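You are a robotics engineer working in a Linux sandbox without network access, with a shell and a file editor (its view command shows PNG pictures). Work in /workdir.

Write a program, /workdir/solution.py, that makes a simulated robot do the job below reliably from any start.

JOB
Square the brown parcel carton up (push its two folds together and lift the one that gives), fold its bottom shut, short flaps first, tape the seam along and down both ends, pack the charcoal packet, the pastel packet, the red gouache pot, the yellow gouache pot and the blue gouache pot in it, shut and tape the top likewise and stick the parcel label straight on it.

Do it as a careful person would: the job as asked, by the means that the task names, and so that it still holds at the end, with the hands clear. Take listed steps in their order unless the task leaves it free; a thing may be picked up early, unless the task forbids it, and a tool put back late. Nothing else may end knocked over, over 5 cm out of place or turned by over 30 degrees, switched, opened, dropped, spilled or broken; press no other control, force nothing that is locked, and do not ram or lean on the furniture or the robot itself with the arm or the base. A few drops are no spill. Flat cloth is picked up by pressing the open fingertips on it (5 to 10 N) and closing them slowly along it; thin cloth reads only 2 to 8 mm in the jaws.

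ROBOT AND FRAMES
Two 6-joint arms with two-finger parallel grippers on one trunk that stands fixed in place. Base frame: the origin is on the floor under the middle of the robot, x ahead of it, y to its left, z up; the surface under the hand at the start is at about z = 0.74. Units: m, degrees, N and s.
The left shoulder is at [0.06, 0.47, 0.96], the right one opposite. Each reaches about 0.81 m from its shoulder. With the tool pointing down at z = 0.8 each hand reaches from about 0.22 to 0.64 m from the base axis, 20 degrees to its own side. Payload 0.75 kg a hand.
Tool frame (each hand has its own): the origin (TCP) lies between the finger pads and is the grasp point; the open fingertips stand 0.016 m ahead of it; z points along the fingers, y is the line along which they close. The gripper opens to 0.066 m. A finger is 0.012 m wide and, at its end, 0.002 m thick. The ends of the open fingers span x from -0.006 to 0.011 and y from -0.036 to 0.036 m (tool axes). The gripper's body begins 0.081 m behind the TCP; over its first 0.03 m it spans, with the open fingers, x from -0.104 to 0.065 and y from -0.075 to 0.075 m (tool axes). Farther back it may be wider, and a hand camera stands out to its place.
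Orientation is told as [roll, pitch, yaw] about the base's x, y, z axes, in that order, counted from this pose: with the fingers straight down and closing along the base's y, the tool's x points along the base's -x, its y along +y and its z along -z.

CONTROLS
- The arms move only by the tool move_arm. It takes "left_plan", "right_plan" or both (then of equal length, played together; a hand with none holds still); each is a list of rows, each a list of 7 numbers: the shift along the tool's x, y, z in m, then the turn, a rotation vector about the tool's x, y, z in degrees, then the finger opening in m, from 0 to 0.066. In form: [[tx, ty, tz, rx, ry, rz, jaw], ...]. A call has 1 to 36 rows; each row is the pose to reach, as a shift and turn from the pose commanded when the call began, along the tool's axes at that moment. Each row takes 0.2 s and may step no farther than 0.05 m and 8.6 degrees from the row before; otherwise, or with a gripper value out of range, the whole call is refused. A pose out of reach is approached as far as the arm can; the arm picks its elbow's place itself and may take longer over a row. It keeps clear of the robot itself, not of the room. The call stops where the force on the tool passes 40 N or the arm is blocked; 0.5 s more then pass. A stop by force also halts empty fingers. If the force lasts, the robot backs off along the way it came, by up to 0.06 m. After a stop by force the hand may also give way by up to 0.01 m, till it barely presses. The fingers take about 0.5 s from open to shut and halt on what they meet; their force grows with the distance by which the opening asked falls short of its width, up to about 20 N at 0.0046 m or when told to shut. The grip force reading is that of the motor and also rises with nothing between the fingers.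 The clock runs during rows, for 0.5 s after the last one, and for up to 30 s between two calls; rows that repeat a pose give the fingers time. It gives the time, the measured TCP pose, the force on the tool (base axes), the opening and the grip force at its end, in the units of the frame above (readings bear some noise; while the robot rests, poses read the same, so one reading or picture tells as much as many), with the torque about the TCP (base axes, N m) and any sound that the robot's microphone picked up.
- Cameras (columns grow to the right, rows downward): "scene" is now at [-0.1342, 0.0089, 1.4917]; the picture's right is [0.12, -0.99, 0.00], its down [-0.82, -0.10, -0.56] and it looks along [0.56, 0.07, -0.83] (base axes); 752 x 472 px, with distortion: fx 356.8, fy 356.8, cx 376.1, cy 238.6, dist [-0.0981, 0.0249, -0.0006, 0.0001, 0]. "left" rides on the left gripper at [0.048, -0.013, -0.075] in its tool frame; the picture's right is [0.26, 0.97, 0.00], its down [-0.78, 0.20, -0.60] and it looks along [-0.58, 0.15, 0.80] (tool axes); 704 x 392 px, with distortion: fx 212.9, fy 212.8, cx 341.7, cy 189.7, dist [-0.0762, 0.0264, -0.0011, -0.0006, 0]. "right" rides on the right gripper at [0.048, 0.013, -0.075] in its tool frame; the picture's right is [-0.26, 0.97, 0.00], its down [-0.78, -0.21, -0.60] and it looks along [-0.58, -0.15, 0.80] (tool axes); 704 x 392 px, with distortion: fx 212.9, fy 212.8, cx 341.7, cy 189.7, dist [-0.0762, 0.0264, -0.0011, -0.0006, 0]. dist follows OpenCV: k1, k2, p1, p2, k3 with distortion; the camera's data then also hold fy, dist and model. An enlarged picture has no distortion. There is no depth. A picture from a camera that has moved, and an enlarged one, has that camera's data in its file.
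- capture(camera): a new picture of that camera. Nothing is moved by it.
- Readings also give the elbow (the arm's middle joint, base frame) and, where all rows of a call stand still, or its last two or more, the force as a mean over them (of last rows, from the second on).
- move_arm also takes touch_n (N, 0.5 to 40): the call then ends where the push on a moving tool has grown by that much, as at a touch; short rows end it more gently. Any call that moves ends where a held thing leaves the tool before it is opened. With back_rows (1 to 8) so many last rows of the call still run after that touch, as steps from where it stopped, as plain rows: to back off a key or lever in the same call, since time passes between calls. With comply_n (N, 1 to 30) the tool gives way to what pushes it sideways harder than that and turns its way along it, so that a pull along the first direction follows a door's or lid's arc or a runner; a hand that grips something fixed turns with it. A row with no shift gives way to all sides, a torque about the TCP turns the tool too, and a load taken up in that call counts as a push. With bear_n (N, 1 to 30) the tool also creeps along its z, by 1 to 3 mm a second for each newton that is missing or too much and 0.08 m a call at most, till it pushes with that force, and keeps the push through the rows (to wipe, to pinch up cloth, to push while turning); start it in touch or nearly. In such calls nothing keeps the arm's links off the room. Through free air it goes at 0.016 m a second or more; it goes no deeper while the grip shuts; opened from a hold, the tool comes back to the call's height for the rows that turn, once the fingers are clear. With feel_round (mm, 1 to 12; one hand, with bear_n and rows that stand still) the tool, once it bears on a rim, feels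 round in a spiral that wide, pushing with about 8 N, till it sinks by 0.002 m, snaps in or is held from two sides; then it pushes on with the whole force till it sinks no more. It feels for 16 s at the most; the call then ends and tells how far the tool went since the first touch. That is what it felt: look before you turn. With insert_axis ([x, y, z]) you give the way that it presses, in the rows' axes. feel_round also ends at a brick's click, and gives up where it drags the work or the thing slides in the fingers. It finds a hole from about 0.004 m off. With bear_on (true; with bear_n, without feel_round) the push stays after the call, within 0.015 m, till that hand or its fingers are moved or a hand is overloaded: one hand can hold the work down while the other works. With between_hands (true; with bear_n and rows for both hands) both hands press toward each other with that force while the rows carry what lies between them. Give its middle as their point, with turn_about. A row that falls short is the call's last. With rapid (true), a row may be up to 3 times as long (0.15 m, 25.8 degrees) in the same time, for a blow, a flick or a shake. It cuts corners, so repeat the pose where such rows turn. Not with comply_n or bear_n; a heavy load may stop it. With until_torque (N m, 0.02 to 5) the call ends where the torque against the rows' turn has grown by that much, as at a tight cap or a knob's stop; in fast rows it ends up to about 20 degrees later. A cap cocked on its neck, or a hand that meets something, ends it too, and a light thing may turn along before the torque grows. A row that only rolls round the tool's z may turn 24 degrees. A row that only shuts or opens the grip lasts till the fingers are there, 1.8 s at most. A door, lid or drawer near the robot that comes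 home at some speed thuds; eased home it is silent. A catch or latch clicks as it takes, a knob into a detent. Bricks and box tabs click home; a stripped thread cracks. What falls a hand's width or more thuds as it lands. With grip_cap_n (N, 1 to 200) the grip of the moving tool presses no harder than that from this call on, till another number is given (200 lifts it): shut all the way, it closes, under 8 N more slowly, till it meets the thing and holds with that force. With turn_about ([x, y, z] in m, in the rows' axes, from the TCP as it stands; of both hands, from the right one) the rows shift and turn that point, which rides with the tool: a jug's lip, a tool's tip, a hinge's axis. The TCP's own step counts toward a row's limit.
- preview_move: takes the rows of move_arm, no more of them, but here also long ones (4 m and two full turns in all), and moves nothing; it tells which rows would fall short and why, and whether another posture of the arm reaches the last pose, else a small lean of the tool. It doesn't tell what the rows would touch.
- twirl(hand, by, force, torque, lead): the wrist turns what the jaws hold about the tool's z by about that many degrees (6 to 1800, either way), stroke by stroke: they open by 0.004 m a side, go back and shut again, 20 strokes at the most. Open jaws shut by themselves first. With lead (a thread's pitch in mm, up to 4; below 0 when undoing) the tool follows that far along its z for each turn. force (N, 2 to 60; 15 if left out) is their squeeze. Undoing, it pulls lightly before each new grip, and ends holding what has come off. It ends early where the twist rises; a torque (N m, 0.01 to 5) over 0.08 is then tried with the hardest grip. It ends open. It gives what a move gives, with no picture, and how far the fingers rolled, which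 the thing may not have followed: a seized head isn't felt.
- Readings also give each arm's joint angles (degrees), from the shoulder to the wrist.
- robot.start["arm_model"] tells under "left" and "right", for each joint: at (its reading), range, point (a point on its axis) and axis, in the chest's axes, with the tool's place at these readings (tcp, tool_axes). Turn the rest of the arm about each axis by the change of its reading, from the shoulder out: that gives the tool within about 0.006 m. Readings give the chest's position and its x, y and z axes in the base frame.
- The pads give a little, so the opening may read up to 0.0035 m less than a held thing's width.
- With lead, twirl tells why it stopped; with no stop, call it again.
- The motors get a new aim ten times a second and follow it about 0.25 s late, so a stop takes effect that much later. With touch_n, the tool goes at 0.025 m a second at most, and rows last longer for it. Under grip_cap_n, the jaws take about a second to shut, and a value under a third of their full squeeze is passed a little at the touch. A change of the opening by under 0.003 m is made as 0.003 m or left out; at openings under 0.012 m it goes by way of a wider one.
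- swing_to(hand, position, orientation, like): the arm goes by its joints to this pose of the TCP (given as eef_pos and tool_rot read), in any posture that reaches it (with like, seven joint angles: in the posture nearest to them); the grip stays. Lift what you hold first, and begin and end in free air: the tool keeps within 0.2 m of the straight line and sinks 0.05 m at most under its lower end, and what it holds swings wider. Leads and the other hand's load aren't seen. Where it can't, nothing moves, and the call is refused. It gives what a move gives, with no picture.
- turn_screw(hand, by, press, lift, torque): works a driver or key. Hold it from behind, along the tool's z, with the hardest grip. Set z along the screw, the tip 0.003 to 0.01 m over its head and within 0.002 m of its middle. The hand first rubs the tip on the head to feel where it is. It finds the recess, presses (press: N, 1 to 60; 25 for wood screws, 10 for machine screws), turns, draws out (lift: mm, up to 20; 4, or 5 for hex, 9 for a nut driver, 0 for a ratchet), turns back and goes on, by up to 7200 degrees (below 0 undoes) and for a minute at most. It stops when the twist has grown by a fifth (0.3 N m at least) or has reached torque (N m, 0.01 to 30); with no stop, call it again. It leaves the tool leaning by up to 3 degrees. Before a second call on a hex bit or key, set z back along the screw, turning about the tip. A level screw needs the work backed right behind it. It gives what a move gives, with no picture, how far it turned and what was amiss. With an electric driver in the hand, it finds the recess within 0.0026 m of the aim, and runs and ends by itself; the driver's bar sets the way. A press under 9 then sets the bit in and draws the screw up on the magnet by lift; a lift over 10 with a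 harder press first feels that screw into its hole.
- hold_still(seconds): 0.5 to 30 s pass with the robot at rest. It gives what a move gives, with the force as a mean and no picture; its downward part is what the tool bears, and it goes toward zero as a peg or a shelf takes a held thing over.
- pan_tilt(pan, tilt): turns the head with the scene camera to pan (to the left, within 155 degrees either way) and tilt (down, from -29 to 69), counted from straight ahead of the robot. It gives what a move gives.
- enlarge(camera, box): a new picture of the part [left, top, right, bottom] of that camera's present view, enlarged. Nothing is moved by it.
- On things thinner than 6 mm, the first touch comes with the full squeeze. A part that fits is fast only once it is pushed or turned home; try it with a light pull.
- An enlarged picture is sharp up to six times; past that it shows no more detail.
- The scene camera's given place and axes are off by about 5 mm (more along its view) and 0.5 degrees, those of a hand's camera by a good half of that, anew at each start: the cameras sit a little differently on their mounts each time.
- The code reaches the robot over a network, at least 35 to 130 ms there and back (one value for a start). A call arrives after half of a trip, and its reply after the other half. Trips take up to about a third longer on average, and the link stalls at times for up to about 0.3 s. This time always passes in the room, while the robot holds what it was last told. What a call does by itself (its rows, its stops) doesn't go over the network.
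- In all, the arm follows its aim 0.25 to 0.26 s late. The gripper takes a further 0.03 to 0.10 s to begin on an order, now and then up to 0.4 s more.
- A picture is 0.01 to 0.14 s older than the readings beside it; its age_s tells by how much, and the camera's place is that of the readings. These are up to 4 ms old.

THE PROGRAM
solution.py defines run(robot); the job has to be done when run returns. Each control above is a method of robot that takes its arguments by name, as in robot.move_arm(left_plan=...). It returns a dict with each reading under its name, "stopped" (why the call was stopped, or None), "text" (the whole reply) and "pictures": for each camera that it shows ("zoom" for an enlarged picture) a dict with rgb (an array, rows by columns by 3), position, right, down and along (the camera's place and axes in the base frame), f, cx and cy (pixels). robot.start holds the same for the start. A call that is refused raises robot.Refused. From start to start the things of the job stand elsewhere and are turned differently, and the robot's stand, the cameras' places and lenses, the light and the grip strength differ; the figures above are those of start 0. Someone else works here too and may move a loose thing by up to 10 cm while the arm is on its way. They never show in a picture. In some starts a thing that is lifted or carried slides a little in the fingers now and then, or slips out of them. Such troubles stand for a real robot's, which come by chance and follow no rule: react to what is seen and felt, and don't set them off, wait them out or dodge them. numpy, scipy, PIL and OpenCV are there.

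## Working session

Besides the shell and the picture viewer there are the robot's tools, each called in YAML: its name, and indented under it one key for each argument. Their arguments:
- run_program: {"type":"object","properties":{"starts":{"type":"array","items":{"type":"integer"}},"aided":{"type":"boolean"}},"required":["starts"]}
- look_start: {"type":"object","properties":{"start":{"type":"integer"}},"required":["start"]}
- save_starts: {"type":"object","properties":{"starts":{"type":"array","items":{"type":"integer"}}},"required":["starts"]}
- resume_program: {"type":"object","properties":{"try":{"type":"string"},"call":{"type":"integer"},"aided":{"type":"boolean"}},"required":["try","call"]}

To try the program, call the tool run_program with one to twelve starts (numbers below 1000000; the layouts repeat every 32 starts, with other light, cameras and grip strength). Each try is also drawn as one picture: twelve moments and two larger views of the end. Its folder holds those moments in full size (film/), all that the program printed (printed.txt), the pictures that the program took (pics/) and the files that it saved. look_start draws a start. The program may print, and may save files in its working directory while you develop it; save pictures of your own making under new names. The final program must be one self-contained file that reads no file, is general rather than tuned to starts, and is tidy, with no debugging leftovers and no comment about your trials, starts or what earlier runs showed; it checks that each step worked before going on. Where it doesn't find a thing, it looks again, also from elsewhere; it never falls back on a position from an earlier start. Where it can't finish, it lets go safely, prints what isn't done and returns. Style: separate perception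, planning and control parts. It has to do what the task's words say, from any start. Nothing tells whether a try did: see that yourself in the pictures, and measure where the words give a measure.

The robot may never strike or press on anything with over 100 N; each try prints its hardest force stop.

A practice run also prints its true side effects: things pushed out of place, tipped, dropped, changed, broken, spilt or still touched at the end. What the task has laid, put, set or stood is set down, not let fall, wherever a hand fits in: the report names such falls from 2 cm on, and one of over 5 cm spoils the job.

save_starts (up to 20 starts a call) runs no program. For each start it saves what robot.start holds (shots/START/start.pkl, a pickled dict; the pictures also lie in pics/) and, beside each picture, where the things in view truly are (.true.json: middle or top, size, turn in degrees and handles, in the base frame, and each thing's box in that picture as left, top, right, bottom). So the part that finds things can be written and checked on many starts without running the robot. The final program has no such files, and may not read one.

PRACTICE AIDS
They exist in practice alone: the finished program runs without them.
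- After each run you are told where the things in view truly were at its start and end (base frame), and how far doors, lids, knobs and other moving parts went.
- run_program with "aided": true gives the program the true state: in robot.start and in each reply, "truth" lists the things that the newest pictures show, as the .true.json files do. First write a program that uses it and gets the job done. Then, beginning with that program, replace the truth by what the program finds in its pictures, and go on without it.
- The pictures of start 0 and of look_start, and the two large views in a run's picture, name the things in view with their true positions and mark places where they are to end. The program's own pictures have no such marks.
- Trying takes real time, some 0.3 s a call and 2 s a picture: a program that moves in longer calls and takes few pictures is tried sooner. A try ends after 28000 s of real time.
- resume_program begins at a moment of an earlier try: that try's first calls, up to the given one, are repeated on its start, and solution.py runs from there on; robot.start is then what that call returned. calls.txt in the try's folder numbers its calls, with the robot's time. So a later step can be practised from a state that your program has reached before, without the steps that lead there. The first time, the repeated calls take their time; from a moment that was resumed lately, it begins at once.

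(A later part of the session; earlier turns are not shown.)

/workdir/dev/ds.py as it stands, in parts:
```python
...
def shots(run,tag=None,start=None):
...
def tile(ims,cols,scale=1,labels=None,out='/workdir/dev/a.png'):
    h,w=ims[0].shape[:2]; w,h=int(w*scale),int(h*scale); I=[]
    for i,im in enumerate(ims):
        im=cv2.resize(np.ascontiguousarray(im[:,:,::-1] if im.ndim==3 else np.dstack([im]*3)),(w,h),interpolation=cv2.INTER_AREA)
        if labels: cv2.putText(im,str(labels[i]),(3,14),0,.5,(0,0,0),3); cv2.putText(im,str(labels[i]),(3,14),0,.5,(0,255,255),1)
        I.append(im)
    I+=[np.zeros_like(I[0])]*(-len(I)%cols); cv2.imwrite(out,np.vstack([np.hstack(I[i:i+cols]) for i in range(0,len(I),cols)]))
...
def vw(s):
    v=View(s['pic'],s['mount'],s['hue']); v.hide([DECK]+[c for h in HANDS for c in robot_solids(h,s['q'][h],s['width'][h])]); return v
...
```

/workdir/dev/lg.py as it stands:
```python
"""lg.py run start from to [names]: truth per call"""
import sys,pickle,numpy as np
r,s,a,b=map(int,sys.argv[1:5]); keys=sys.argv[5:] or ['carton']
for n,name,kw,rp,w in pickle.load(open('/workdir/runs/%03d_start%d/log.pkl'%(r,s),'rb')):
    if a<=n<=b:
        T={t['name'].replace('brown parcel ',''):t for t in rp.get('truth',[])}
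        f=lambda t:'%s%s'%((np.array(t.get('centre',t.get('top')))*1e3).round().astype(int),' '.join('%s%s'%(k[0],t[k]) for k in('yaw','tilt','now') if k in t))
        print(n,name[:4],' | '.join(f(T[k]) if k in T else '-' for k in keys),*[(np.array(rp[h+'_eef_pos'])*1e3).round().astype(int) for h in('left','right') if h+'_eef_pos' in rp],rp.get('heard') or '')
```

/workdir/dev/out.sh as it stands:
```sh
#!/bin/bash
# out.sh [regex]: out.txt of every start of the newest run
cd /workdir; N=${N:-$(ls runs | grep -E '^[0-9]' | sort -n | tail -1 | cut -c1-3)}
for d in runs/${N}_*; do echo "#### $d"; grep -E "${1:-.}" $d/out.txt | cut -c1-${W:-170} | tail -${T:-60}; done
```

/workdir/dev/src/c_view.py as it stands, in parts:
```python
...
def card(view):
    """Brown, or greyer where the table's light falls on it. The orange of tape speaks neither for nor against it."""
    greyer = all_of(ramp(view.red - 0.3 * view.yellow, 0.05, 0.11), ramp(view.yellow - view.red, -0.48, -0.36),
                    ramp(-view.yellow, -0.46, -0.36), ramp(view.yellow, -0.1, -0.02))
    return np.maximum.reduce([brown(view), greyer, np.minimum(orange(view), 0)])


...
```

```bash
cd /workdir; for s in 5 10 1; do echo start $s; python3 dev/lg.py 67 $s 300 800 'blue gouache pot' | grep -v ' - ' | grep -m1 -B4 't90' | cut -c1-110; grep -A5 "^blue" runs/067_start$s/out.txt | cut -c1-140; done; grep -h -A4 "^blue" runs/067_start{6,0,2}/out.txt | cut -c1-140
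```

```text
start 5
444 move [310  60 804]y-67.0 t39 [310  66 822] [ 376 -437 1080] 
445 move [308  62 776]y-68.0 t48 [309  68 793] [ 376 -437 1080] 
446 move [307  62 776]y-69.0 t51 [308  68 792] [ 376 -437 1080] 
447 move [307  62 776]y-69.0 t52 [308  68 792] [ 376 -437 1080] 
448 move [296  68 764]y-100.0 t90 [307  69 786] [ 376 -437 1080] 
blue gouache pot found [387 434 748] y0 true blue gouache pot [379 434 774] y-59.0 t0
[442] grip l p[387 434 788] e[ 0  0 -2] w42
[447] set l p[309  62 788] e[-2  1  3] w41
    in box [ -5 -47  10] y -62 t 52 | told [ -1 -52   6] box [353  51] -97
    in box [-10 -58  -2] y 87 t 90 | told [-64  -1 198] box [352  51] -97
== s13 @449 t=969.8
start 10
561 move [322  54 774]y-96.0 t65 [310  54 787] [ 377 -441 1078] 
562 move [322  54 773]y-96.0 t66 [310  54 786] [ 377 -441 1078] 
563 move [322  54 772]y-97.0 t70 [310  54 784] [ 377 -441 1078] 
564 move [323  53 772]y-97.0 t72 [310  53 784] [ 377 -441 1078] 
565 move [320  53 765]y-101.0 t90 [310  53 782] [ 377 -441 1078] 
blue gouache pot found [369 376 748] y0 true blue gouache pot [369 374 774] y-87.0 t0
[557] grip l p[367 377 790] e[-2  1  0] w41
[564] set l p[313  58 780] e[-1  1  1] w41
    in box [ -4 -38   6] y -88 t 72 | told [ -1 -51  -2] box [360  43] -99
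    in box [ -4 -41  -1] y 88 t 90 | told [-62   2 200] box [360  43] -99
== s13 @566 t=1226.0
start 1
440 move [316  54 777]y94.0 t39 [310  52 792] [ 382 -435 1085] 
441 move [316  54 777]y94.0 t40 [310  52 791] [ 382 -435 1085] 
442 move [315  54 777]y94.0 t42 [309  52 789] [ 382 -435 1085] 
443 move [315  54 777]y94.0 t42 [310  52 787] [ 382 -435 1085] 
444 move [303  56 765]y83.0 t90 [309  53 781] [ 382 -435 1085] 
blue gouache pot found [491 403 748] y0 true blue gouache pot [492 403 774] y102.0 t0
[435] grip l p[491 403 789] e[ 0  0 -1] w41
[443] set l p[308  54 784] e[ 0 -2  5] w41
    in box [ -4 -43  11] y -79 t 42 | told [  3 -49   2] box [357  45] -97
    in box [ -4 -55  -2] y -90 t 90 | told [-61   1 202] box [357  45] -97
== s13 @445 t=975.9
blue gouache pot found [310 347 748] y0 true blue gouache pot [319 344 774] y-87.0 t0
[433] grip l p[310 347 788] e[ 0  0 -2] w41
[439] set l p[307  65 783] e[-1  0  2] w41
    in box [ -4 -51   4] y -87 t 0 | told [  1 -51   1] box [361  48] -100
    in box [ -4 -51   4] y -87 t 0 | told [-60  -1 199] box [361  48] -100
--
blue gouache pot found [408 425 748] y0 true blue gouache pot [410 423 774] y120.0 t0
[440] grip l p[407 426 789] e[-1  1 -1] w41
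[446] set l p[312  58 786] e[0 0 3] w41
    in box [ -6 -47   4] y -62 t 0 | told [  0 -50   4] box [360  44] -97
    in box [ -6 -47   4] y -62 t 0 | told [-61   1 199] box [360  44] -97
--
blue gouache pot found [389 371 748] y0 true blue gouache pot [389 365 774] y-87.0 t0
[395] grip l p[386 372 791] e[-3  1  1] w41
[401] set l p[312  59 785] e[-1  0  4] w41
    in box [ -4 -48   4] y -87 t 0 | told [  0 -51   3] box [358  43] -99
    in box [ -4 -48   4] y -87 t 0 | told [-63   0 201] box [358  43] -99
```

```bash
cd /workdir; python3 dev/lg.py 67 5 440 445 'blue gouache pot' | cut -c1-110;  python3 dev/lg.py 67 10 556 561 'blue gouache pot' | cut -c1-110;  python3 dev/lg.py 67 1 434 440 'blue gouache pot' | cut -c1-110; python3 dev/lg.py 67 6 432 437 'blue gouache pot' | cut -c1-110; python3 dev/lg.py 67 0 439 444 'blue gouache pot' | cut -c1-110; grep -h "in box" runs/067_start*/out.txt | awk 'NR%2==1' | grep -o " t [0-9]*" | tr -d '\n'; echo; grep -A14 "== s12" runs/067_start5/out.txt | grep seen | cut -c1-120
```

```text
440 move [379 434 774]y-59.0 t0 [381 433 846] [ 376 -437 1080] 
441 move [379 434 774]y-59.0 t0 [381 435 792] [ 376 -437 1080] 
442 move [379 436 774]y-58.0 t0 [380 434 791] [ 376 -437 1080] 
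443 move [369 266 968]y-62.0 t0 [370 268 986] [ 376 -437 1080] 
444 move [310  60 804]y-67.0 t39 [310  66 822] [ 376 -437 1080] 
445 move [308  62 776]y-68.0 t48 [309  68 793] [ 376 -437 1080] 
556 move [369 374 774]y-87.0 t0 [368 370 794] [ 377 -441 1078] 
557 move [369 373 774]y-87.0 t0 [366 372 791] [ 377 -441 1078] 
558 move [321  54 806]y-95.0 t37 [311  53 824] [ 377 -441 1078] 
559 move [322  55 777]y-96.0 t65 [310  54 790] [ 377 -441 1078] 
560 move [322  55 775]y-96.0 t65 [310  55 788] [ 377 -441 1078] 
561 move [322  54 774]y-96.0 t65 [310  54 787] [ 377 -441 1078] 
434 move [492 403 774]y102.0 t0 [493 402 793] [ 382 -435 1085] 
435 move [492 403 774]y102.0 t0 [493 402 791] [ 382 -435 1085] 
436 move [427 249 964]y102.0 t2 [427 248 986] [ 382 -435 1085] 
437 move [317  58 801]y95.0 t37 [310  56 820] [ 382 -435 1085] 
438 move [317  55 777]y95.0 t38 [310  53 796] [ 382 -435 1085] 
439 move [317  54 777]y95.0 t38 [311  52 794] [ 382 -435 1085] 
440 move [316  54 777]y94.0 t39 [310  52 792] [ 382 -435 1085] 
432 move [319 344 774]y-87.0 t0 [319 339 788] [ 376 -440 1084] 
433 move [319 343 774]y-87.0 t0 [319 340 786] [ 376 -440 1084] 
434 move [314  62 803]y-97.0 t0 [310  53 816] [ 376 -440 1084] 
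435 move [311  60 776]y-97.0 t0 [308  52 789] [ 376 -440 1084] 
436 move [311  61 774]y-97.0 t0 [307  52 787] [ 376 -440 1084] 
437 move [311  61 772]y-97.0 t0 [307  53 784] [ 376 -440 1084] 
439 move [410 423 774]y120.0 t0 [411 423 792] [ 374 -439 1085] 
440 move [410 424 774]y120.0 t0 [409 423 790] [ 374 -439 1085] 
441 move [388 248 969]y115.0 t0 [386 247 986] [ 374 -439 1085] 
442 move [314  58 802]y111.0 t0 [312  56 820] [ 374 -439 1085] 
443 move [314  56 771]y111.0 t0 [312  54 789] [ 374 -439 1085] 
444 move [314  56 770]y111.0 t0 [311  54 788] [ 374 -439 1085] 
 t 7 t 8 t 0 t 1 t 0 t 8 t 7 t 1 t 0 t 42 t 8 t 7 t 1 t 0 t 72 t 6 t 7 t 1 t 0 t 0 t 3 t 8 t 1 t 0 t 0 t 7 t 7 t 0 t 0 t 0 t 6 t 8 t 0 t 0 t 0 t 7 t 8 t 0 t 0 t 52 t 8 t 8 t 0 t 0 t 0 t 7 t 8 t 0 t 0 t 0
   seen Carton [360  54] -98 [-29. -24.] 1.0 0.89 | true in [353  51 748] y-97.0
   seen Carton [360  54] -98 [-29. -24.] 1.0 0.88 | true in [352  51 748] y-97.0
   seen Carton [360  54] -98 [-29. -24.] 1.0 0.89 | true [353  54 792] y-97
   seen Carton [360  53] -98 [-28. -24.] 1.0 0.93 | true in [352  52 748] y-97.0
   seen Carton [360  54] -98 [-29. -23.] 0.92 0.93 | true [353  54 792] y-97
```

```bash
cd /workdir; for s in 0 13 2; do grep -E "\] short" runs/067_start$s/out.txt | cut -c1-110; for n in $(grep -E "\] short1" runs/067_start$s/out.txt | sed 's/\[\([0-9]*\)\].*/\1/'); do python3 dev/lg.py 67 $s $n $((n+5)) 'carton left top flap' 'carton right top flap' 'carton left bottom flap' 'carton right bottom flap' | sed 's/\[[^]]*\]//g' | tr '\n' ';' | tr -s ' ' | cut -c1-300; echo; done; done; grep -h "STOP" runs/067_start{0,10}/out.txt | cut -c1-150
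```

```text
[162] short1 l p[344  86 911] e[-2 -3  6] w40 | r p[346 -85 910] e[0 4 6] w40
[163] short l p[342 100 898] e[-4 -9  7] w40 | r p[343 -99 896] e[-4 11  5] w40
[456] short1 l p[372 134 827] e[ 0 -5  5] w40 | r p[349 -34 830] e[3 3 8] w39
[457] short l p[373 142 823] e[ -2 -18  15] w40 | r p[342 -48 814] e[-1 10  6] w40
162 move n0.2 | n0.0 | n131.6 | n133.6 ;163 move n0.2 | n0.0 | n157.2 | n157.2 ;164 hold n0.2 | n0.0 | n156.9 | n157.1 ;165 move n0.2 | n0.0 | n142.5 | n143.3 ;166 move - | n0.0 | n95.3 | n95.4 ;167 move - | n0.0 | n95.3 | n95.4 ;

456 move n131.5 | n129.8 | n89.9 | n89.9 ;457 move n141.4 | n157.0 | n89.9 | n89.9 ;458 hold n141.6 | n156.8 | n89.8 | n89.8 ;459 move n135.0 | n142.2 | n89.8 | n89.8 ;460 move n85.9 | n95.3 | n89.8 | n89.8 ;461 move n85.9 | n95.3 | n89.8 | - ;

[123] short1 l p[345  88 909] e[-1 -3  5] w40 | r p[345 -84 909] e[0 3 5] w40
[124] short l p[344 103 896] e[-3 -9  5] w40 | r p[341 -98 896] e[-4  9  5] w40
[523] short1 l p[372 137 827] e[-1 -5  5] w41 | r p[346 -29 830] e[3 5 8] w40
[524] short l p[373 143 822] e[ -3 -18  14] w41 | r p[339 -46 816] e[0 8 8] w40
123 move n0.0 | n-0.0 | n134.2 | n131.3 ;124 move n-0.0 | n0.0 | n157.3 | n156.9 ;125 hold n-0.0 | n0.0 | n157.2 | n156.7 ;126 move n-0.0 | n0.0 | n141.2 | n140.4 ;127 move n-0.0 | - | n95.5 | n95.3 ;128 move n-0.0 | - | n95.5 | n95.3 ;

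523 move n131.4 | n125.7 | n89.9 | n89.9 ;524 move n141.4 | n156.6 | n89.9 | n89.9 ;525 hold n141.6 | n156.5 | n89.8 | n89.8 ;526 move n136.6 | n139.4 | n89.8 | n89.8 ;527 move n85.9 | n95.2 | n89.8 | n89.8 ;528 move n85.9 | n95.2 | n89.8 | - ;

[122] short1 l p[344  89 912] e[-1 -3  7] w40 | r p[343 -83 912] e[-1  3  7] w40
[123] short l p[342 103 897] e[-3 -9  6] w40 | r p[342 -97 898] e[-3 10  7] w40
[411] short1 l p[374 136 828] e[ 1 -4  6] w39 | r p[348 -34 830] e[3 2 8] w40
[412] short l p[374 143 823] e[ -2 -17  15] w39 | r p[342 -43 826] e[ 0 13 18] w40
122 move n-0.0 | n-0.0 | n130.5 | n132.6 ;123 move n-0.0 | n-0.0 | n157.0 | n157.6 ;124 hold n-0.0 | n-0.0 | n156.8 | n157.4 ;125 move n-0.0 | n-0.0 | n141.0 | n139.9 ;126 move - | n-0.0 | n95.2 | n95.7 ;127 move - | n-0.0 | n95.2 | n95.7 ;

411 move n130.1 | n129.6 | n89.9 | n89.9 ;412 move n141.3 | n143.5 | n89.9 | n89.9 ;413 hold n141.5 | n143.5 | n89.8 | n89.8 ;414 move n138.2 | n136.2 | n89.8 | n89.8 ;415 move n85.9 | n87.2 | n89.8 | n89.8 ;416 move n85.9 | n87.2 | - | n89.8 ;

  [207] STOP stopped in row 4 (right hand): the force on the tool passed its limit 
  [209] STOP stopped in row 7 (right hand): the force on the tool passed its limit 
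  [173] STOP stopped in row 1 (right hand): the force on the tool passed its limit 
```

```bash
cd /workdir; grep -B9 -A8 "TROUBLE 447" runs/067_start4/out.txt | cut -c1-130; grep -B7 -A3 "TROUBLE 409" runs/067_start14/out.txt | cut -c1-130; sed -n 1,40p dev/ds.py | cut -c1-200
```

```text
   gun at [ 346 -300  740] y2 rest [ 345 -305  740] y0 red tape gun [ 343 -305  769] y-1.0 t0
   seen Carton [364  49] -97 [-27. -24.] 1.0 0.93 | true in [365  42 748] y-97.0
   seen Carton [364  48] -97 [-28. -24.] 0.91 0.93 | true [366  45 792] y-97
429 carry 0 gap -9 give 8 hold z -5 rest 19 wallz 792 F 18 -23
430 carry 4 gap -9 give 9 hold z -4 rest 20 wallz 792 F 17 -14
   seen Carton [379 -68] -37 [-26. -22.] 0.99 0.68 | true in [378 -76 748] y-37.0
   seen Carton [379 -68] -37 [-26. -22.] 0.99 0.68 | true in [378 -76 748] y-37.0
   seen Carton [379 -67] -37 [-28. -23.] 0.99 0.7 | true in [378 -76 748] y-37.0
   seen Carton [379 -67] -37 [-27. -21.] 0.99 0.64 | true in [378 -76 748] y-37.0
  !! TROUBLE 447 the carton is not to be seen
   seen Carton [379 -68] -37 [-26. -23.] 0.99 0.68 | true in [378 -76 748] y-37.0
   seen Carton [378 -68] -37 [-26. -23.] 0.99 0.68 | true in [378 -76 748] y-37.0
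   seen Carton [378 -66] -37 [-27. -23.] 0.99 0.69 | true in [378 -76 748] y-37.0
   seen Carton [379 -66] -36 [-28. -20.] 1.0 0.64 | true in [378 -76 748] y-37.0
  !! TROUBLE 459 the carton is not to be seen
   seen Carton [378 -67] -37 [-26. -22.] 0.99 0.68 | true in [378 -76 748] y-37.0
   seen Carton [377 -68] -37 [-26. -23.] 0.99 0.67 | true in [378 -76 748] y-37.0
   seen Carton [379 -66] -37 [-28. -23.] 0.99 0.7 | true in [378 -76 748] y-37.0
[395] set l p[368  93 771] e[ 2 -1  5] w45
    in box [-51   6   8] y -2 t 3 | told [-48   3   6] box [362  46] -97
    in box [-51   6   7] y -2 t 0 | told [-58   0 197] box [362  47] -97
== s9 @397 t=853.8
   seen Carton [359  50] -99 [-28. -30.] 1.0 0.97 | true in [362  47 748] y-97.0
pastel packet found [355 420 748] y-97 true pastel packet [290 437 759] y87.0 t0
[409] grip l p[353 422 771] e[-1  2  0] w0
  !! TROUBLE 409 the pastel packet is not in the jaws
   seen Carton [359  49] -99 [-28. -30.] 1.0 0.97 | true in [362  47 748] y-97.0
pastel packet found [291 437 748] y-94 true pastel packet [290 437 759] y87.0 t0
[423] grip l p[289 436 771] e[-2 -1  0] w44
import sys,glob,pickle,cv2,numpy as np,os
sys.dont_write_bytecode=True
for f in sorted(glob.glob('/workdir/dev/src/*.py')): exec(compile(open(f).read(),f,'exec'))
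np.set_printoptions(precision=3,suppress=True,linewidth=200)
mm=lambda v:np.round(np.asarray(v)*1e3).astype(int)
def folders(run): return sorted(glob.glob('/workdir/runs/%03d_*'%run),key=lambda d:int(d.split('start')[-1]))
def shots(run,tag=None,start=None):
    out=[]
    for d in folders(run):
        st=int(d.split('start')[-1])
        if start is not None and st not in np.atleast_1d(start) or not os.path.exists(d+'/shots.pkl'): continue
        for s in pickle.load(open(d+'/shots.pkl','rb')):
            if tag is None or s['tag'].startswith(tag):
                s['pic']['rgb']=cv2.imdecode(s['pic']['rgb'],1); s['start']=st; s['run']=run; out.append(s)
    return out
def tile(ims,cols,scale=1,labels=None,out='/workdir/dev/a.png'):
    h,w=ims[0].shape[:2]; w,h=int(w*scale),int(h*scale); I=[]
    for i,im in enumerate(ims):
        im=cv2.resize(np.ascontiguousarray(im[:,:,::-1] if im.ndim==3 else np.dstack([im]*3)),(w,h),interpolation=cv2.INTER_AREA)
        if labels: cv2.putText(im,str(labels[i]),(3,14),0,.5,(0,0,0),3); cv2.putText(im,str(labels[i]),(3,14),0,.5,(0,255,255),1)
        I.append(im)
    I+=[np.zeros_like(I[0])]*(-len(I)%cols); cv2.imwrite(out,np.vstack([np.hstack(I[i:i+cols]) for i in range(0,len(I),cols)]))
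def sheet(S,cols,scale): tile([s['pic']['rgb'] for s in S],cols,scale,['%d %s %d'%(s['start'],s['tag'],s['n']) for s in S])
def proj(c,P):
    P=np.atleast_2d(P)-c['position']; z=P@c['along']; x=P@c['right']/z; y=P@c['down']/z
    k1,k2,p1,p2,k3=c.get('dist',[0]*5); r=x*x+y*y; g=1+k1*r+k2*r*r
    return np.column_stack([c['f']*(x*g+2*p1*x*y+p2*(r+2*x*x))+c['cx'],c.get('fy',c['f'])*(y*g+p1*(r+2*y*y)+2*p2*x*y)+c['cy']])
def onz(c,uv,z):
    uv=np.atleast_2d(np.asarray(uv,float)); K=np.array([[c['f'],0,c['cx']],[0,c.get('fy',c['f']),c['cy']],[0,0,1]])
    n=cv2.undistortPointsIter(uv.reshape(-1,1,2),K,np.asarray(c.get('dist',np.zeros(5)),float),None,None,(3,40,1e-8)).reshape(-1,2)
    d=n[:,:1]*c['right']+n[:,1:]*c['down']+c['along']; return c['position']+d*((z-c['position'][2])/d[:,2:])
def cuboid(t):
    s=np.array(t['size'])/2; return place(level(*t['centre'],t['yaw']),np.array(list(itertools.product(*[(-x,x) for x in s]))))
def nudged(c,v):
    R=Rotation.from_rotvec(v[3:]).as_matrix(); return {**c,'position':c['position']+v[:3],**{k:R@c[k] for k in('right','down','along')}}
def truecam(S):
    """camera correction from truth boxes"""
    obs=[]
    for s in S:
        H,W=s['pic']['rgb'].shape[:2]
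```

```bash
cd /workdir/dev; grep -n "def vw" -A6 ds.py | cut -c1-220; cat > t5.py <<'EOF'
from ds import *
S=[s for s in shots(67,None,4) if s['n'] in (436,437,438,439,440,441)][:1]+[s for s in shots(67,None,4) if 420<s['n']<428 and s['tag']!='hand'][-1:]
ims=[]
for s in S:
    v=vw(s); print(s['n'],s['tag'],s['hue']); ims+=[s['pic']['rgb'],((card(v)+1)*127).astype(np.uint8)]
tile(ims,2,0.75)
EOF
python3 t5.py
```

```text
55:def vw(s):
56-    v=View(s['pic'],s['mount'],s['hue']); v.hide([DECK]+[c for h in HANDS for c in robot_solids(h,s['q'][h],s['width'][h])]); return v
57-def grey8(e): return np.clip(128+127*e,0,255).astype(np.uint8)
436 carton (np.float32(-0.010715179), np.float32(0.27186742))
427 carton (np.float32(-0.010715179), np.float32(0.27186742))
```

View /workdir/dev/a.png

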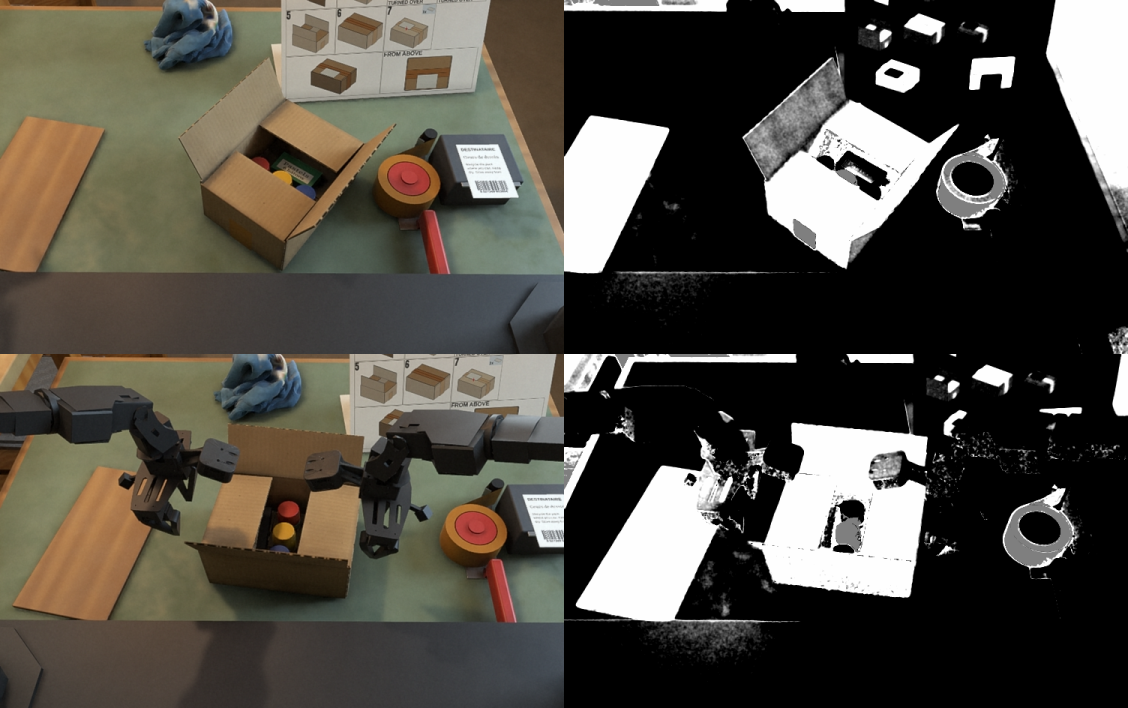

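```bash
cd /workdir/dev; cat > t5.py <<'EOF'
from ds import *
S=[s for s in shots(67,None,4) if s['n']==436][0]
a=S['pic']['rgb'][0:140,370:660]
import PIL.Image as I
e=np.array(I.open(sorted(glob.glob('/workdir/runs/067_start4/pics/*zoom*.png'))[-1]).convert('RGB')) if glob.glob('/workdir/runs/067_start4/pics/*zoom*.png') else a
cv2.imwrite('a.png',np.vstack([cv2.resize(a,(870,420),interpolation=cv2.INTER_CUBIC),cv2.resize(e,(870,546))])[:,:,::-1])
EOF
python3 t5.py
```

```text
(no output)
```

View /workdir/dev/a.png

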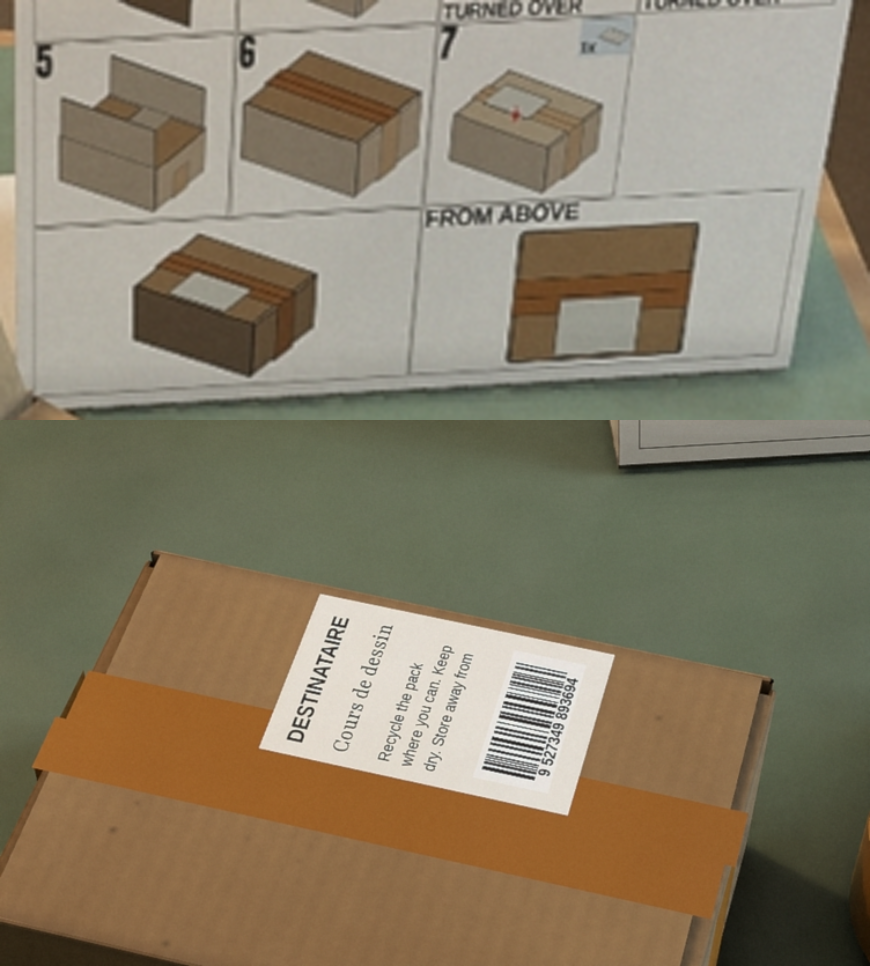

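```bash
cd /workdir; grep -B3 -A4 "STOP" runs/067_start0/out.txt | cut -c1-140;  grep -B8 -A3 "STOP" runs/067_start10/out.txt | cut -c1-140
```

```text
   gun 48.0 -3 0.95 0.87 roller err [4 4 5]
   seen Carton [374 -71] -26 [90. 90.] 0.8 0.98 | true in [372 -76 921] y-28.0
   gun 48.0 -3 0.97 0.83 roller err [2 6 3]
  [207] STOP stopped in row 4 (right hand): the force on the tool passed its limit 
  [209] STOP stopped in row 7 (right hand): the force on the tool passed its limit 
231 93 15 129 > 132 12 -4 119 e 12 8 b 366 -79 -28 depth 44 rips 4 shift [0 0 0]
   gun 45.0 -3 0.92 0.78 roller err [ 9 14  3]
244 8 9 97 > 16 -5 11 97 e 5 8 b 366 -78 -28 depth 5 rips 6 shift [0 0 0]
   gun 43.0 -3 0.92 0.77 roller err [7 2 7]
[159] lifted r p[ 386 -283  947] e[ 0 -1  1] w22 q[  30    7  103    0   70 -158]
   gun 59.0 -7 0.88 0.74 roller err [ 2  1 10]
   seen Carton [350 -60] -32 [90. 90.] 0.88 0.99 | true in [344 -65 922] y-33.0
   gun 60.0 -7 0.9 0.67 roller err [ 2  1 11]
  !! TROUBLE 165 the right hand cannot reach [ 0.58 -0.2   1.05]
   gun 60.0 -18 0.89 0.7 roller err [-9  2 12]
[172] flat r p[ 289 -290  757] e[10  8 -2] w20
red tape gun [ 339 -272  769] y3.0 t0
  [173] STOP stopped in row 1 (right hand): the force on the tool passed its limit 
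   seen Carton [323 -51] -31 [52. 57.] 0.93 0.97 | true in [323 -57 921] y-32.0
   gun at [ 345 -271  740] y6 rest [ 345 -275  740] y6 red tape gun [ 340 -274  769] y4.0 t0
   seen Carton [323 -52] -31 [52. 57.] 0.93 0.97 | true in [323 -57 921] y-32.0
```

```bash
cd /workdir; N=067 W=110 dev/out.sh 'rips|tape [0-9] .*\.|TROUBLE.*tape' | sed 's/^[0-9. ]*  tape/   tape/; s/ b [-0-9]* [-0-9]* [-0-9]*//; s/ e [-0-9]* [-0-9]*//' | awk '/####/ || /tape/ || /rips 0/ || /shift \[[ 0]*[-1-9]/' | cut -c1-100
```

```text
#### runs/067_start0
#### runs/067_start1
516 106 10 126 > 108 53 15 126 depth 33 rips 0 shift [0 0 0]
  !! TROUBLE 553 the tape gun is not to be seen
  !! TROUBLE 566 the tape gun is not to be seen
  !! TROUBLE 579 the tape gun is not to be seen
  !! TROUBLE 592 the tape gun is not to be seen
#### runs/067_start10
   tape 1 ########.
328 8 2 97 > 16 -3 11 98 depth 10 rips 5 shift [8 0 0]
   tape 0 ...
  !! TROUBLE 352 the tape has not taken all along
#### runs/067_start13
201 8 1 97 > 10 4 10 98 depth 11 rips 0 shift [0 0 0]
   tape 1 ........#
   tape 2 .#?????..
   tape 3 ...
221 8 0 97 > -4 7 11 99 depth 12 rips 0 shift [-6 12  0]
   tape 1 .........
   tape 2 ...??####
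   tape 3 ...
241 8 0 97 > 29 1 10 94 depth 12 rips 0 shift [  0 -12   0]
   tape 1 ........#
   tape 2 .#?????..
   tape 3 ...
   tape 1 ##.......
   tape 2 ####.....
   tape 3 ...
  !! TROUBLE 266 the tape has not taken all along
316 8 2 97 > 16 -1 10 97 depth 10 rips 6 shift [8 0 0]
331 -122 1 85 > -135 -4 4 87 depth 13 rips 4 shift [-8  0  0]
#### runs/067_start14
   tape 1 ######.##
297 8 -11 97 > 2 -1 11 102 depth 23 rips 4 shift [8 0 0]
#### runs/067_start2
   tape 2 ######...
539 -122 2 85 > -129 -2 4 86 depth 12 rips 4 shift [-8  0  0]
#### runs/067_start4
#### runs/067_start5
573 -107 -32 41 > -143 -30 -57 53 depth 30 rips 0 shift [0 0 0]
   tape 3 ...
598 -106 -31 41 > -141 -10 -50 51 depth 31 rips 5 shift [ 0 12  0]
#### runs/067_start6
   tape 0 ...
  !! TROUBLE 619 the tape has not taken all along
#### runs/067_start7
   tape 1 ####.....
249 8 -5 97 > 8 -5 11 99 depth 17 rips 5 shift [8 0 0]
```

```bash
cd /workdir; sed -n '/== s4/,/TROUBLE 266/p' runs/067_start13/out.txt | grep -E "long|astride| T |rips|seen" | cut -c1-130 | head -14; python3 dev/rep.py 67 13 160 201 | awk 'NR>6' | cut -c1-90 | awk '{printf "%s   ", $0; if (NR%2==0) print ""}'; python3 dev/lg.py 67 13 195 200 'carton front bottom flap' 'carton back bottom flap' 'carton left bottom flap' 'carton right bottom flap' 'carton left wall' | sed 's/\[[^]]*\]//g' | tail -2
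```

```text
   seen Carton [349   2] -90 [ 3. -1.] 0.94 0.96 | true [347  -3 876] y-91
   seen Carton [349   2] -90 [ 6. -0.] 0.94 0.94 | true [347  -3 876] y-91
   seen Carton [346   3] -91 [2. 1.] 0.95 0.97 | true [342  -1 876] y-91
   seen Carton [346   4] -91 [-0.  1.] 0.89 0.96 | true [342  -1 876] y-91
   seen Carton [358 -67] -36 [ 0. -0.] 0.93 0.95 | true in [350 -70 921] y-38.0
   seen Carton [358 -67] -36 [-0.  0.] 0.93 0.96 | true [352 -71 876] y-38
[151] long l p[367 -13 958] e[ 8 -1 25] w52 | r p[ 356 -109  944] e[-3  3 12] w38
   T bb=79 bt=0 fb=90 lb=95 rb=98
[154] astride l p[318 -30 949] e[ 9 -1 18] w53 | r p[ 446 -405 1137] e[-1 -2 -1] w41
   T bb=90 bt=-2 fb=51 lb=95 lt=0 rb=98
   seen Carton [340 -83] -33 [90. 90.] 0.89 0.98 | true in [338 -89 921] y-34.0
   seen Carton [341 -84] -33 [90. 90.] 0.89 0.98 | true in [337 -90 921] y-34.0
184 107 10 126 > 119 7 7 123 e 6 9 b 334 -91 -35 depth 32 rips 3 shift [0 0 0]
201 8 1 97 > 10 4 10 98 e 0 13 b 334 -92 -35 depth 11 rips 0 shift [0 0 0]
169 142 27 -46 118 | 142 25 -52 118 | 147 3 -47 118 b 336 -90 -34    170 137 27 -44 119 | 137 25 -49 119 | 144 2 -45 118 b 336 -90 -34    
171 132 26 -42 120 | 132 25 -45 120 | 137 4 -41 119 b 336 -90 -34    172 127 26 -40 121 | 128 25 -45 121 | 134 4 -41 120 b 336 -90 -34    
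173 122 26 -38 122 | 128 24 -43 121 | 132 2 -39 121 b 336 -90 -34    174 119 26 -37 123 | 126 24 -43 122 | 134 0 -42 120 b 336 -90 -34    
175 114 29 -36 123 | 123 27 -41 122 | 132 5 -41 120 b 336 -91 -35    176 112 29 -35 124 | 121 25 -43 123 | 134 4 -46 119 b 335 -91 -35 rip   
177 104 29 -32 126 | 118 27 -41 124 | 133 3 -47 119 b 335 -91 -35    178 105 30 -44 126 | 118 28 -48 124 | 133 6 -54 119 b 334 -91 -35    
179 105 30 -10 126 | 118 29 -17 124 | 132 7 -22 119 b 334 -91 -35    180 105 30 -25 126 | 118 28 -28 124 | 133 6 -35 119 b 334 -91 -35 rip   
181 105 30 4 125 | 118 29 -2 124 | 134 5 -9 118 b 334 -91 -35    182 105 30 -11 126 | 117 28 -16 124 | 134 7 -24 119 b 334 -91 -35 rip   
183 105 30 14 123 | 107 32 11 123 | 120 8 7 118 b 334 -91 -35    184 103 29 3 126 | 110 31 9 126 | 119 7 7 123 b 334 -91 -35    
185 102 29 33 119 | 106 33 32 119 | 115 9 32 116 b 334 -91 -35    186 114 30 31 100 | 114 30 30 101 | 124 7 34 98 b 334 -91 -35    
187 89 29 36 100 | 89 30 34 100 | 100 6 38 98 b 334 -91 -35    189 89 26 19 100 | 90 26 18 100 | 100 2 23 98 b 334 -91 -35    
190 89 26 15 100 | 90 26 14 100 | 99 5 18 98 b 334 -91 -35    191 89 26 10 100 | 89 26 9 100 | 99 5 12 98 b 334 -91 -35    
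192 89 26 6 100 | 89 27 6 100 | 98 7 11 98 b 334 -91 -35    193 89 26 2 100 | 89 28 6 100 | 96 6 10 98 b 334 -91 -35    
194 89 26 -1 100 | 88 29 5 100 | 94 5 11 99 b 334 -91 -35    195 89 26 -4 100 | 87 29 5 100 | 93 5 11 99 b 334 -91 -35    
196 89 26 -8 100 | 87 31 4 100 | 91 4 10 100 b 334 -91 -35    197 105 26 -8 100 | 97 33 3 102 | 98 2 11 102 b 334 -91 -35    
198 89 26 -8 100 | 88 31 3 100 | 89 0 11 101 b 334 -91 -35    199 70 25 -8 99 | 69 29 3 99 | 69 -1 11 100 b 334 -91 -35    
200 40 24 -8 98 | 46 29 3 98 | 45 1 12 99 b 334 -91 -35    201 7 23 -8 97 | 8 29 3 98 | 10 4 10 98 b 334 -92 -35 snap   
199 move n48.9 | n90.4 | n95.3 | n97.8 | n92.1   
200 move n51.7 | n90.4 | n95.3 | n97.5 | n92.1   
```

```bash
cd /workdir; grep -B22 "TROUBLE 352" runs/067_start10/out.txt | grep rips | cut -c1-100;  grep -B22 "TROUBLE 619" runs/067_start6/out.txt | grep rips | cut -c1-100; n=$(grep -B26 "TROUBLE 352" runs/067_start10/out.txt | grep rips | head -1 | cut -d' ' -f1); python3 dev/rep.py 67 10 $((n-13)) $((n+1)) | cut -c1-80;  n=$(grep -B22 "TROUBLE 619" runs/067_start6/out.txt | grep rips | head -1 | cut -d' ' -f1); python3 dev/rep.py 67 6 $((n-13)) $((n+1)) | cut -c1-80; grep -A12 "TROUBLE 619" runs/067_start6/out.txt | grep "rips\|tape"; grep -A16 "TROUBLE 352" runs/067_start10/out.txt | grep "rips\|tape"
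```

```text
288 -109 -33 41 > -146 -30 -60 54 e -9 -5 b 357 -60 -36 depth 28 rips 1 shift [0 0 0]
312 108 9 125 > 125 -1 8 121 e 7 12 b 357 -60 -36 depth 31 rips 1 shift [0 0 0]
328 8 2 97 > 16 -3 11 98 e 0 11 b 357 -60 -36 depth 10 rips 5 shift [8 0 0]
544 -122 -1 85 > -135 -6 -1 88 e -10 5 b 384 -57 -38 depth 15 rips 3 shift [0 0 0]
565 -107 -32 41 > -143 -16 -59 53 e -8 -3 b 384 -58 -38 depth 30 rips 3 shift [0 0 0]
594 92 15 129 > 101 -2 10 126 e 0 7 b 384 -58 -38 depth 47 rips 1 shift [0 0 0]
240 88 17 39 100 | 87 16 42 100 | 96 -1 33 98 b 356 -58 -36 
242 88 19 22 100 | 85 18 22 100 | 93 0 15 99 b 356 -58 -36 
243 88 19 17 100 | 86 19 23 100 | 93 4 16 98 b 356 -58 -36 
244 88 19 14 100 | 85 20 19 100 | 94 2 11 98 b 356 -58 -36 
245 88 19 11 100 | 84 21 18 100 | 90 3 11 99 b 356 -58 -36 
246 88 19 8 100 | 84 22 18 100 | 89 5 11 99 b 356 -58 -36 
247 88 19 5 100 | 84 23 18 100 | 88 3 11 100 b 356 -58 -36 snap, rip
248 88 19 1 100 | 83 24 17 100 | 86 5 11 100 b 356 -58 -36 
249 104 19 1 100 | 98 24 16 101 | 99 0 10 101 b 356 -58 -36 
250 88 19 1 100 | 87 23 16 100 | 87 0 10 101 b 356 -58 -36 
251 68 19 1 99 | 67 24 15 99 | 67 -1 11 100 b 356 -58 -36 rip
252 38 18 1 98 | 37 22 15 98 | 37 -2 10 99 b 356 -58 -36 rip
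253 6 18 1 97 | 5 22 15 97 | 7 0 11 98 b 356 -58 -36 rip
254 6 18 29 97 | 5 19 36 97 | 4 -4 32 98 b 356 -58 -36 
531 12 9 41 95 | 12 11 41 95 | 16 -3 40 96 b 383 -57 -38 
533 12 11 24 94 | 13 11 26 94 | 19 -1 24 94 b 383 -57 -38 
534 12 11 19 94 | 11 12 22 94 | 16 0 21 95 b 383 -57 -38 
535 12 11 15 94 | 11 12 17 94 | 16 0 16 95 b 383 -57 -38 
536 12 11 11 94 | 11 14 11 94 | 18 0 9 94 b 383 -57 -38 
537 12 11 6 94 | 10 17 11 94 | 15 2 10 95 b 383 -57 -38 
538 12 11 3 94 | 9 20 11 95 | 13 3 10 95 b 383 -57 -38 
539 12 11 0 94 | 9 22 10 95 | 12 2 10 96 b 383 -57 -38 
540 12 11 -3 94 | 9 23 10 95 | 11 1 11 96 b 383 -57 -38 
541 12 11 -5 94 | 9 24 10 95 | 13 3 9 96 b 383 -57 -38 
542 -31 9 -5 92 | -31 18 10 92 | -27 -2 10 93 b 384 -57 -38 rip
543 -76 8 -5 89 | -77 17 11 89 | -73 -1 10 90 b 384 -57 -38 rip
544 -128 6 -5 86 | -138 9 0 87 | -135 -6 -1 88 b 384 -57 -38 rip
545 -141 6 31 80 | -143 7 32 81 | -138 -6 32 81 b 384 -58 -38 
  !! TROUBLE 619 the tape has not taken all along
   gun at [ 353 -287  740] y6 rest [ 345 -290  740] y6 red tape gun [ 351 -291  769] y4.0 t0
  !! TROUBLE 352 the tape has not taken all along
   gun at [ 350 -271  740] y7 rest [ 345 -275  740] y6 red tape gun [ 345 -274  769] y5.0 t0
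394 112 8 125 > 107 2 10 125 e -4 9 b 328 -53 -37 depth 27 rips 3 shift [0 0 0]
0.31 0.27 0.25 0.22 0.18 0.12 0.10 0.09 0.10    tape 1 #########
0.32 0.38 9.00 9.00 9.00 9.00 9.00 9.00 0.53    tape 2 ##??????#
```

```bash
cd /workdir; python3 dev/rep.py 67 10 218 238 | cut -c1-80 | awk '{printf "%-66s", $0; if (NR%2==0) print ""}'; echo;  python3 dev/rep.py 67 10 292 313 | cut -c1-80| awk '{printf "%-66s", $0; if (NR%2==0) print ""}'; echo; grep "rips" runs/067_start6/out.txt | sed -n '5,12p' | cut -c1-100;  python3 dev/rep.py 67 6 488 512 | cut -c1-80| awk '{printf "%-66s", $0; if (NR%2==0) print ""}'
```

```text
218 163 18 -39 119 | 163 16 -38 119 | 167 -1 -45 118 b 357 -58 -36 220 146 17 -45 117 | 146 17 -48 117 | 149 1 -53 116 b 357 -58 -36 
221 141 17 -43 118 | 138 16 -47 118 | 140 -1 -52 118 b 357 -58 -36 222 136 17 -41 119 | 132 15 -44 119 | 135 -2 -49 119 b 357 -58 -36 
223 131 17 -39 120 | 131 15 -42 120 | 133 -1 -48 119 b 357 -58 -36 224 126 17 -37 121 | 130 14 -42 120 | 134 -2 -49 119 b 357 -58 -36 
225 123 17 -36 122 | 129 13 -44 121 | 135 -5 -53 119 b 357 -58 -36 226 120 17 -35 122 | 126 12 -43 121 | 133 -5 -52 119 b 357 -58 -36 
227 117 17 -34 123 | 124 13 -41 122 | 134 -4 -53 119 b 357 -58 -36 228 114 17 -33 124 | 122 13 -39 122 | 134 -4 -52 119 b 357 -58 -36 
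229 111 17 -32 124 | 121 14 -38 123 | 133 -4 -52 119 b 357 -58 -36 rip230 102 17 -29 126 | 116 15 -36 124 | 133 -5 -56 118 b 357 -58 -36 
231 102 17 -41 126 | 115 15 -45 124 | 134 -3 -66 117 b 357 -58 -36 232 102 17 -7 126 | 114 15 -10 124 | 134 -1 -31 117 b 357 -58 -36 
233 102 17 -22 126 | 114 17 -26 124 | 134 -1 -47 117 b 357 -58 -36 234 103 17 7 125 | 114 15 4 124 | 133 0 -18 117 b 356 -58 -36     
235 103 17 -8 126 | 114 15 -8 124 | 134 -1 -30 117 b 356 -58 -36  236 104 17 17 123 | 113 16 15 121 | 133 0 -5 115 b 356 -58 -36    
237 103 17 5 126 | 114 17 7 124 | 133 0 -15 117 b 356 -58 -36     238 103 17 35 118 | 104 20 38 118 | 111 3 27 116 b 356 -58 -36    

294 169 21 -28 119 | 170 21 -25 118 | 166 -2 -34 119 b 357 -60 -36 296 152 21 -34 117 | 152 21 -34 116 | 151 -1 -42 116 b 357 -60 -36 
297 147 21 -33 118 | 143 17 -29 118 | 140 -4 -36 119 b 357 -60 -36 298 142 21 -31 119 | 139 18 -27 119 | 136 -4 -34 120 b 357 -60 -36 
299 138 21 -29 120 | 137 20 -25 119 | 134 -1 -33 120 b 357 -60 -36 300 133 21 -28 121 | 134 20 -24 120 | 134 0 -33 120 b 357 -60 -36 
301 129 21 -26 122 | 133 17 -26 121 | 135 -3 -38 120 b 357 -60 -36 302 126 21 -25 122 | 132 17 -26 121 | 135 -3 -39 120 b 357 -60 -36 
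303 123 21 -24 123 | 131 18 -25 122 | 135 -3 -39 120 b 357 -60 -36 304 120 21 -23 124 | 130 17 -24 122 | 133 -5 -38 120 b 357 -60 -36 
305 112 21 -21 125 | 124 18 -21 124 | 134 -3 -41 119 b 357 -60 -36 306 112 21 -33 125 | 123 19 -30 124 | 134 -4 -52 119 b 357 -60 -36 
307 112 21 1 125 | 123 17 1 124 | 134 -4 -19 119 b 357 -60 -36    308 112 21 -14 125 | 123 18 -10 124 | 133 -3 -30 120 b 357 -60 -36 
309 112 21 16 125 | 122 18 13 123 | 134 -2 -8 118 b 357 -60 -36   310 112 21 0 125 | 122 19 2 124 | 133 -4 -19 119 b 357 -60 -36    
311 112 20 26 122 | 113 22 28 122 | 126 1 7 117 b 357 -60 -36     312 110 21 14 126 | 117 21 28 125 | 125 -1 8 121 b 357 -60 -36 rip
313 107 20 46 118 | 107 21 50 118 | 116 -3 33 115 b 357 -60 -36   
512 108 9 125 > 108 4 10 125 e 1 8 b 384 -58 -38 depth 31 rips 1 shift [0 0 0]
528 8 4 97 > 4 0 10 98 e -1 11 b 384 -58 -38 depth 8 rips 4 shift [0 0 0]
544 -122 -1 85 > -135 -6 -1 88 e -10 5 b 384 -57 -38 depth 15 rips 3 shift [0 0 0]
565 -107 -32 41 > -143 -16 -59 53 e -8 -3 b 384 -58 -38 depth 30 rips 3 shift [0 0 0]
594 92 15 129 > 101 -2 10 126 e 0 7 b 384 -58 -38 depth 47 rips 1 shift [0 0 0]
663 102 11 127 > 102 -5 10 126 e 1 7 b 381 -51 -36 depth 37 rips 4 shift [0 0 0]
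488 202 -184 -227 59 | 201 -182 -226 60 | 245 -155 -77 0 b 384 -58 -38 489 265 -121 -44 59 | 266 -123 -44 59 | 270 -124 -38 58 b 384 -58 -38 
490 265 -121 -44 59 | 266 -123 -43 59 | 269 -125 -38 58 b 384 -58 -38 491 147 -93 20 105 | 147 -94 17 105 | 153 -107 18 104 b 384 -58 -38 
494 159 13 -38 119 | 162 11 -38 118 | 170 -3 -39 118 b 384 -58 -38 496 142 13 -44 117 | 141 10 -49 117 | 150 -2 -49 116 b 384 -58 -38 
497 137 12 -42 118 | 136 9 -46 118 | 143 -4 -46 117 b 384 -58 -38 498 132 12 -40 119 | 131 11 -42 119 | 140 -1 -43 118 b 384 -58 -38 
499 127 12 -38 120 | 128 11 -39 120 | 135 -1 -39 119 b 384 -58 -38 500 122 12 -36 121 | 127 11 -37 120 | 135 0 -39 119 b 384 -58 -38 
501 119 12 -35 122 | 126 11 -36 121 | 134 -2 -38 120 b 384 -58 -38 502 116 12 -34 122 | 125 11 -35 121 | 136 -3 -39 119 b 384 -58 -38 
503 113 12 -33 123 | 122 9 -35 122 | 135 -4 -41 119 b 384 -58 -38 504 110 12 -32 124 | 121 10 -34 122 | 135 -4 -41 119 b 384 -58 -38 
505 101 11 -29 125 | 115 12 -30 123 | 134 -1 -41 118 b 384 -58 -38 506 101 11 -41 125 | 114 12 -40 124 | 135 -2 -53 118 b 384 -58 -38 
507 101 11 -7 125 | 113 11 -10 124 | 135 -2 -24 118 b 384 -58 -38 508 101 11 -22 125 | 113 12 -20 124 | 135 1 -34 117 b 384 -58 -38 
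509 101 11 7 125 | 112 12 7 123 | 136 0 -9 116 b 384 -58 -38      510 101 11 -8 125 | 113 13 -7 124 | 136 1 -22 116 b 384 -58 -38   
511 101 11 17 122 | 105 13 19 122 | 126 1 6 116 b 384 -58 -38 rip 512 99 11 6 126 | 101 16 14 125 | 108 4 10 125 b 384 -58 -38      
```

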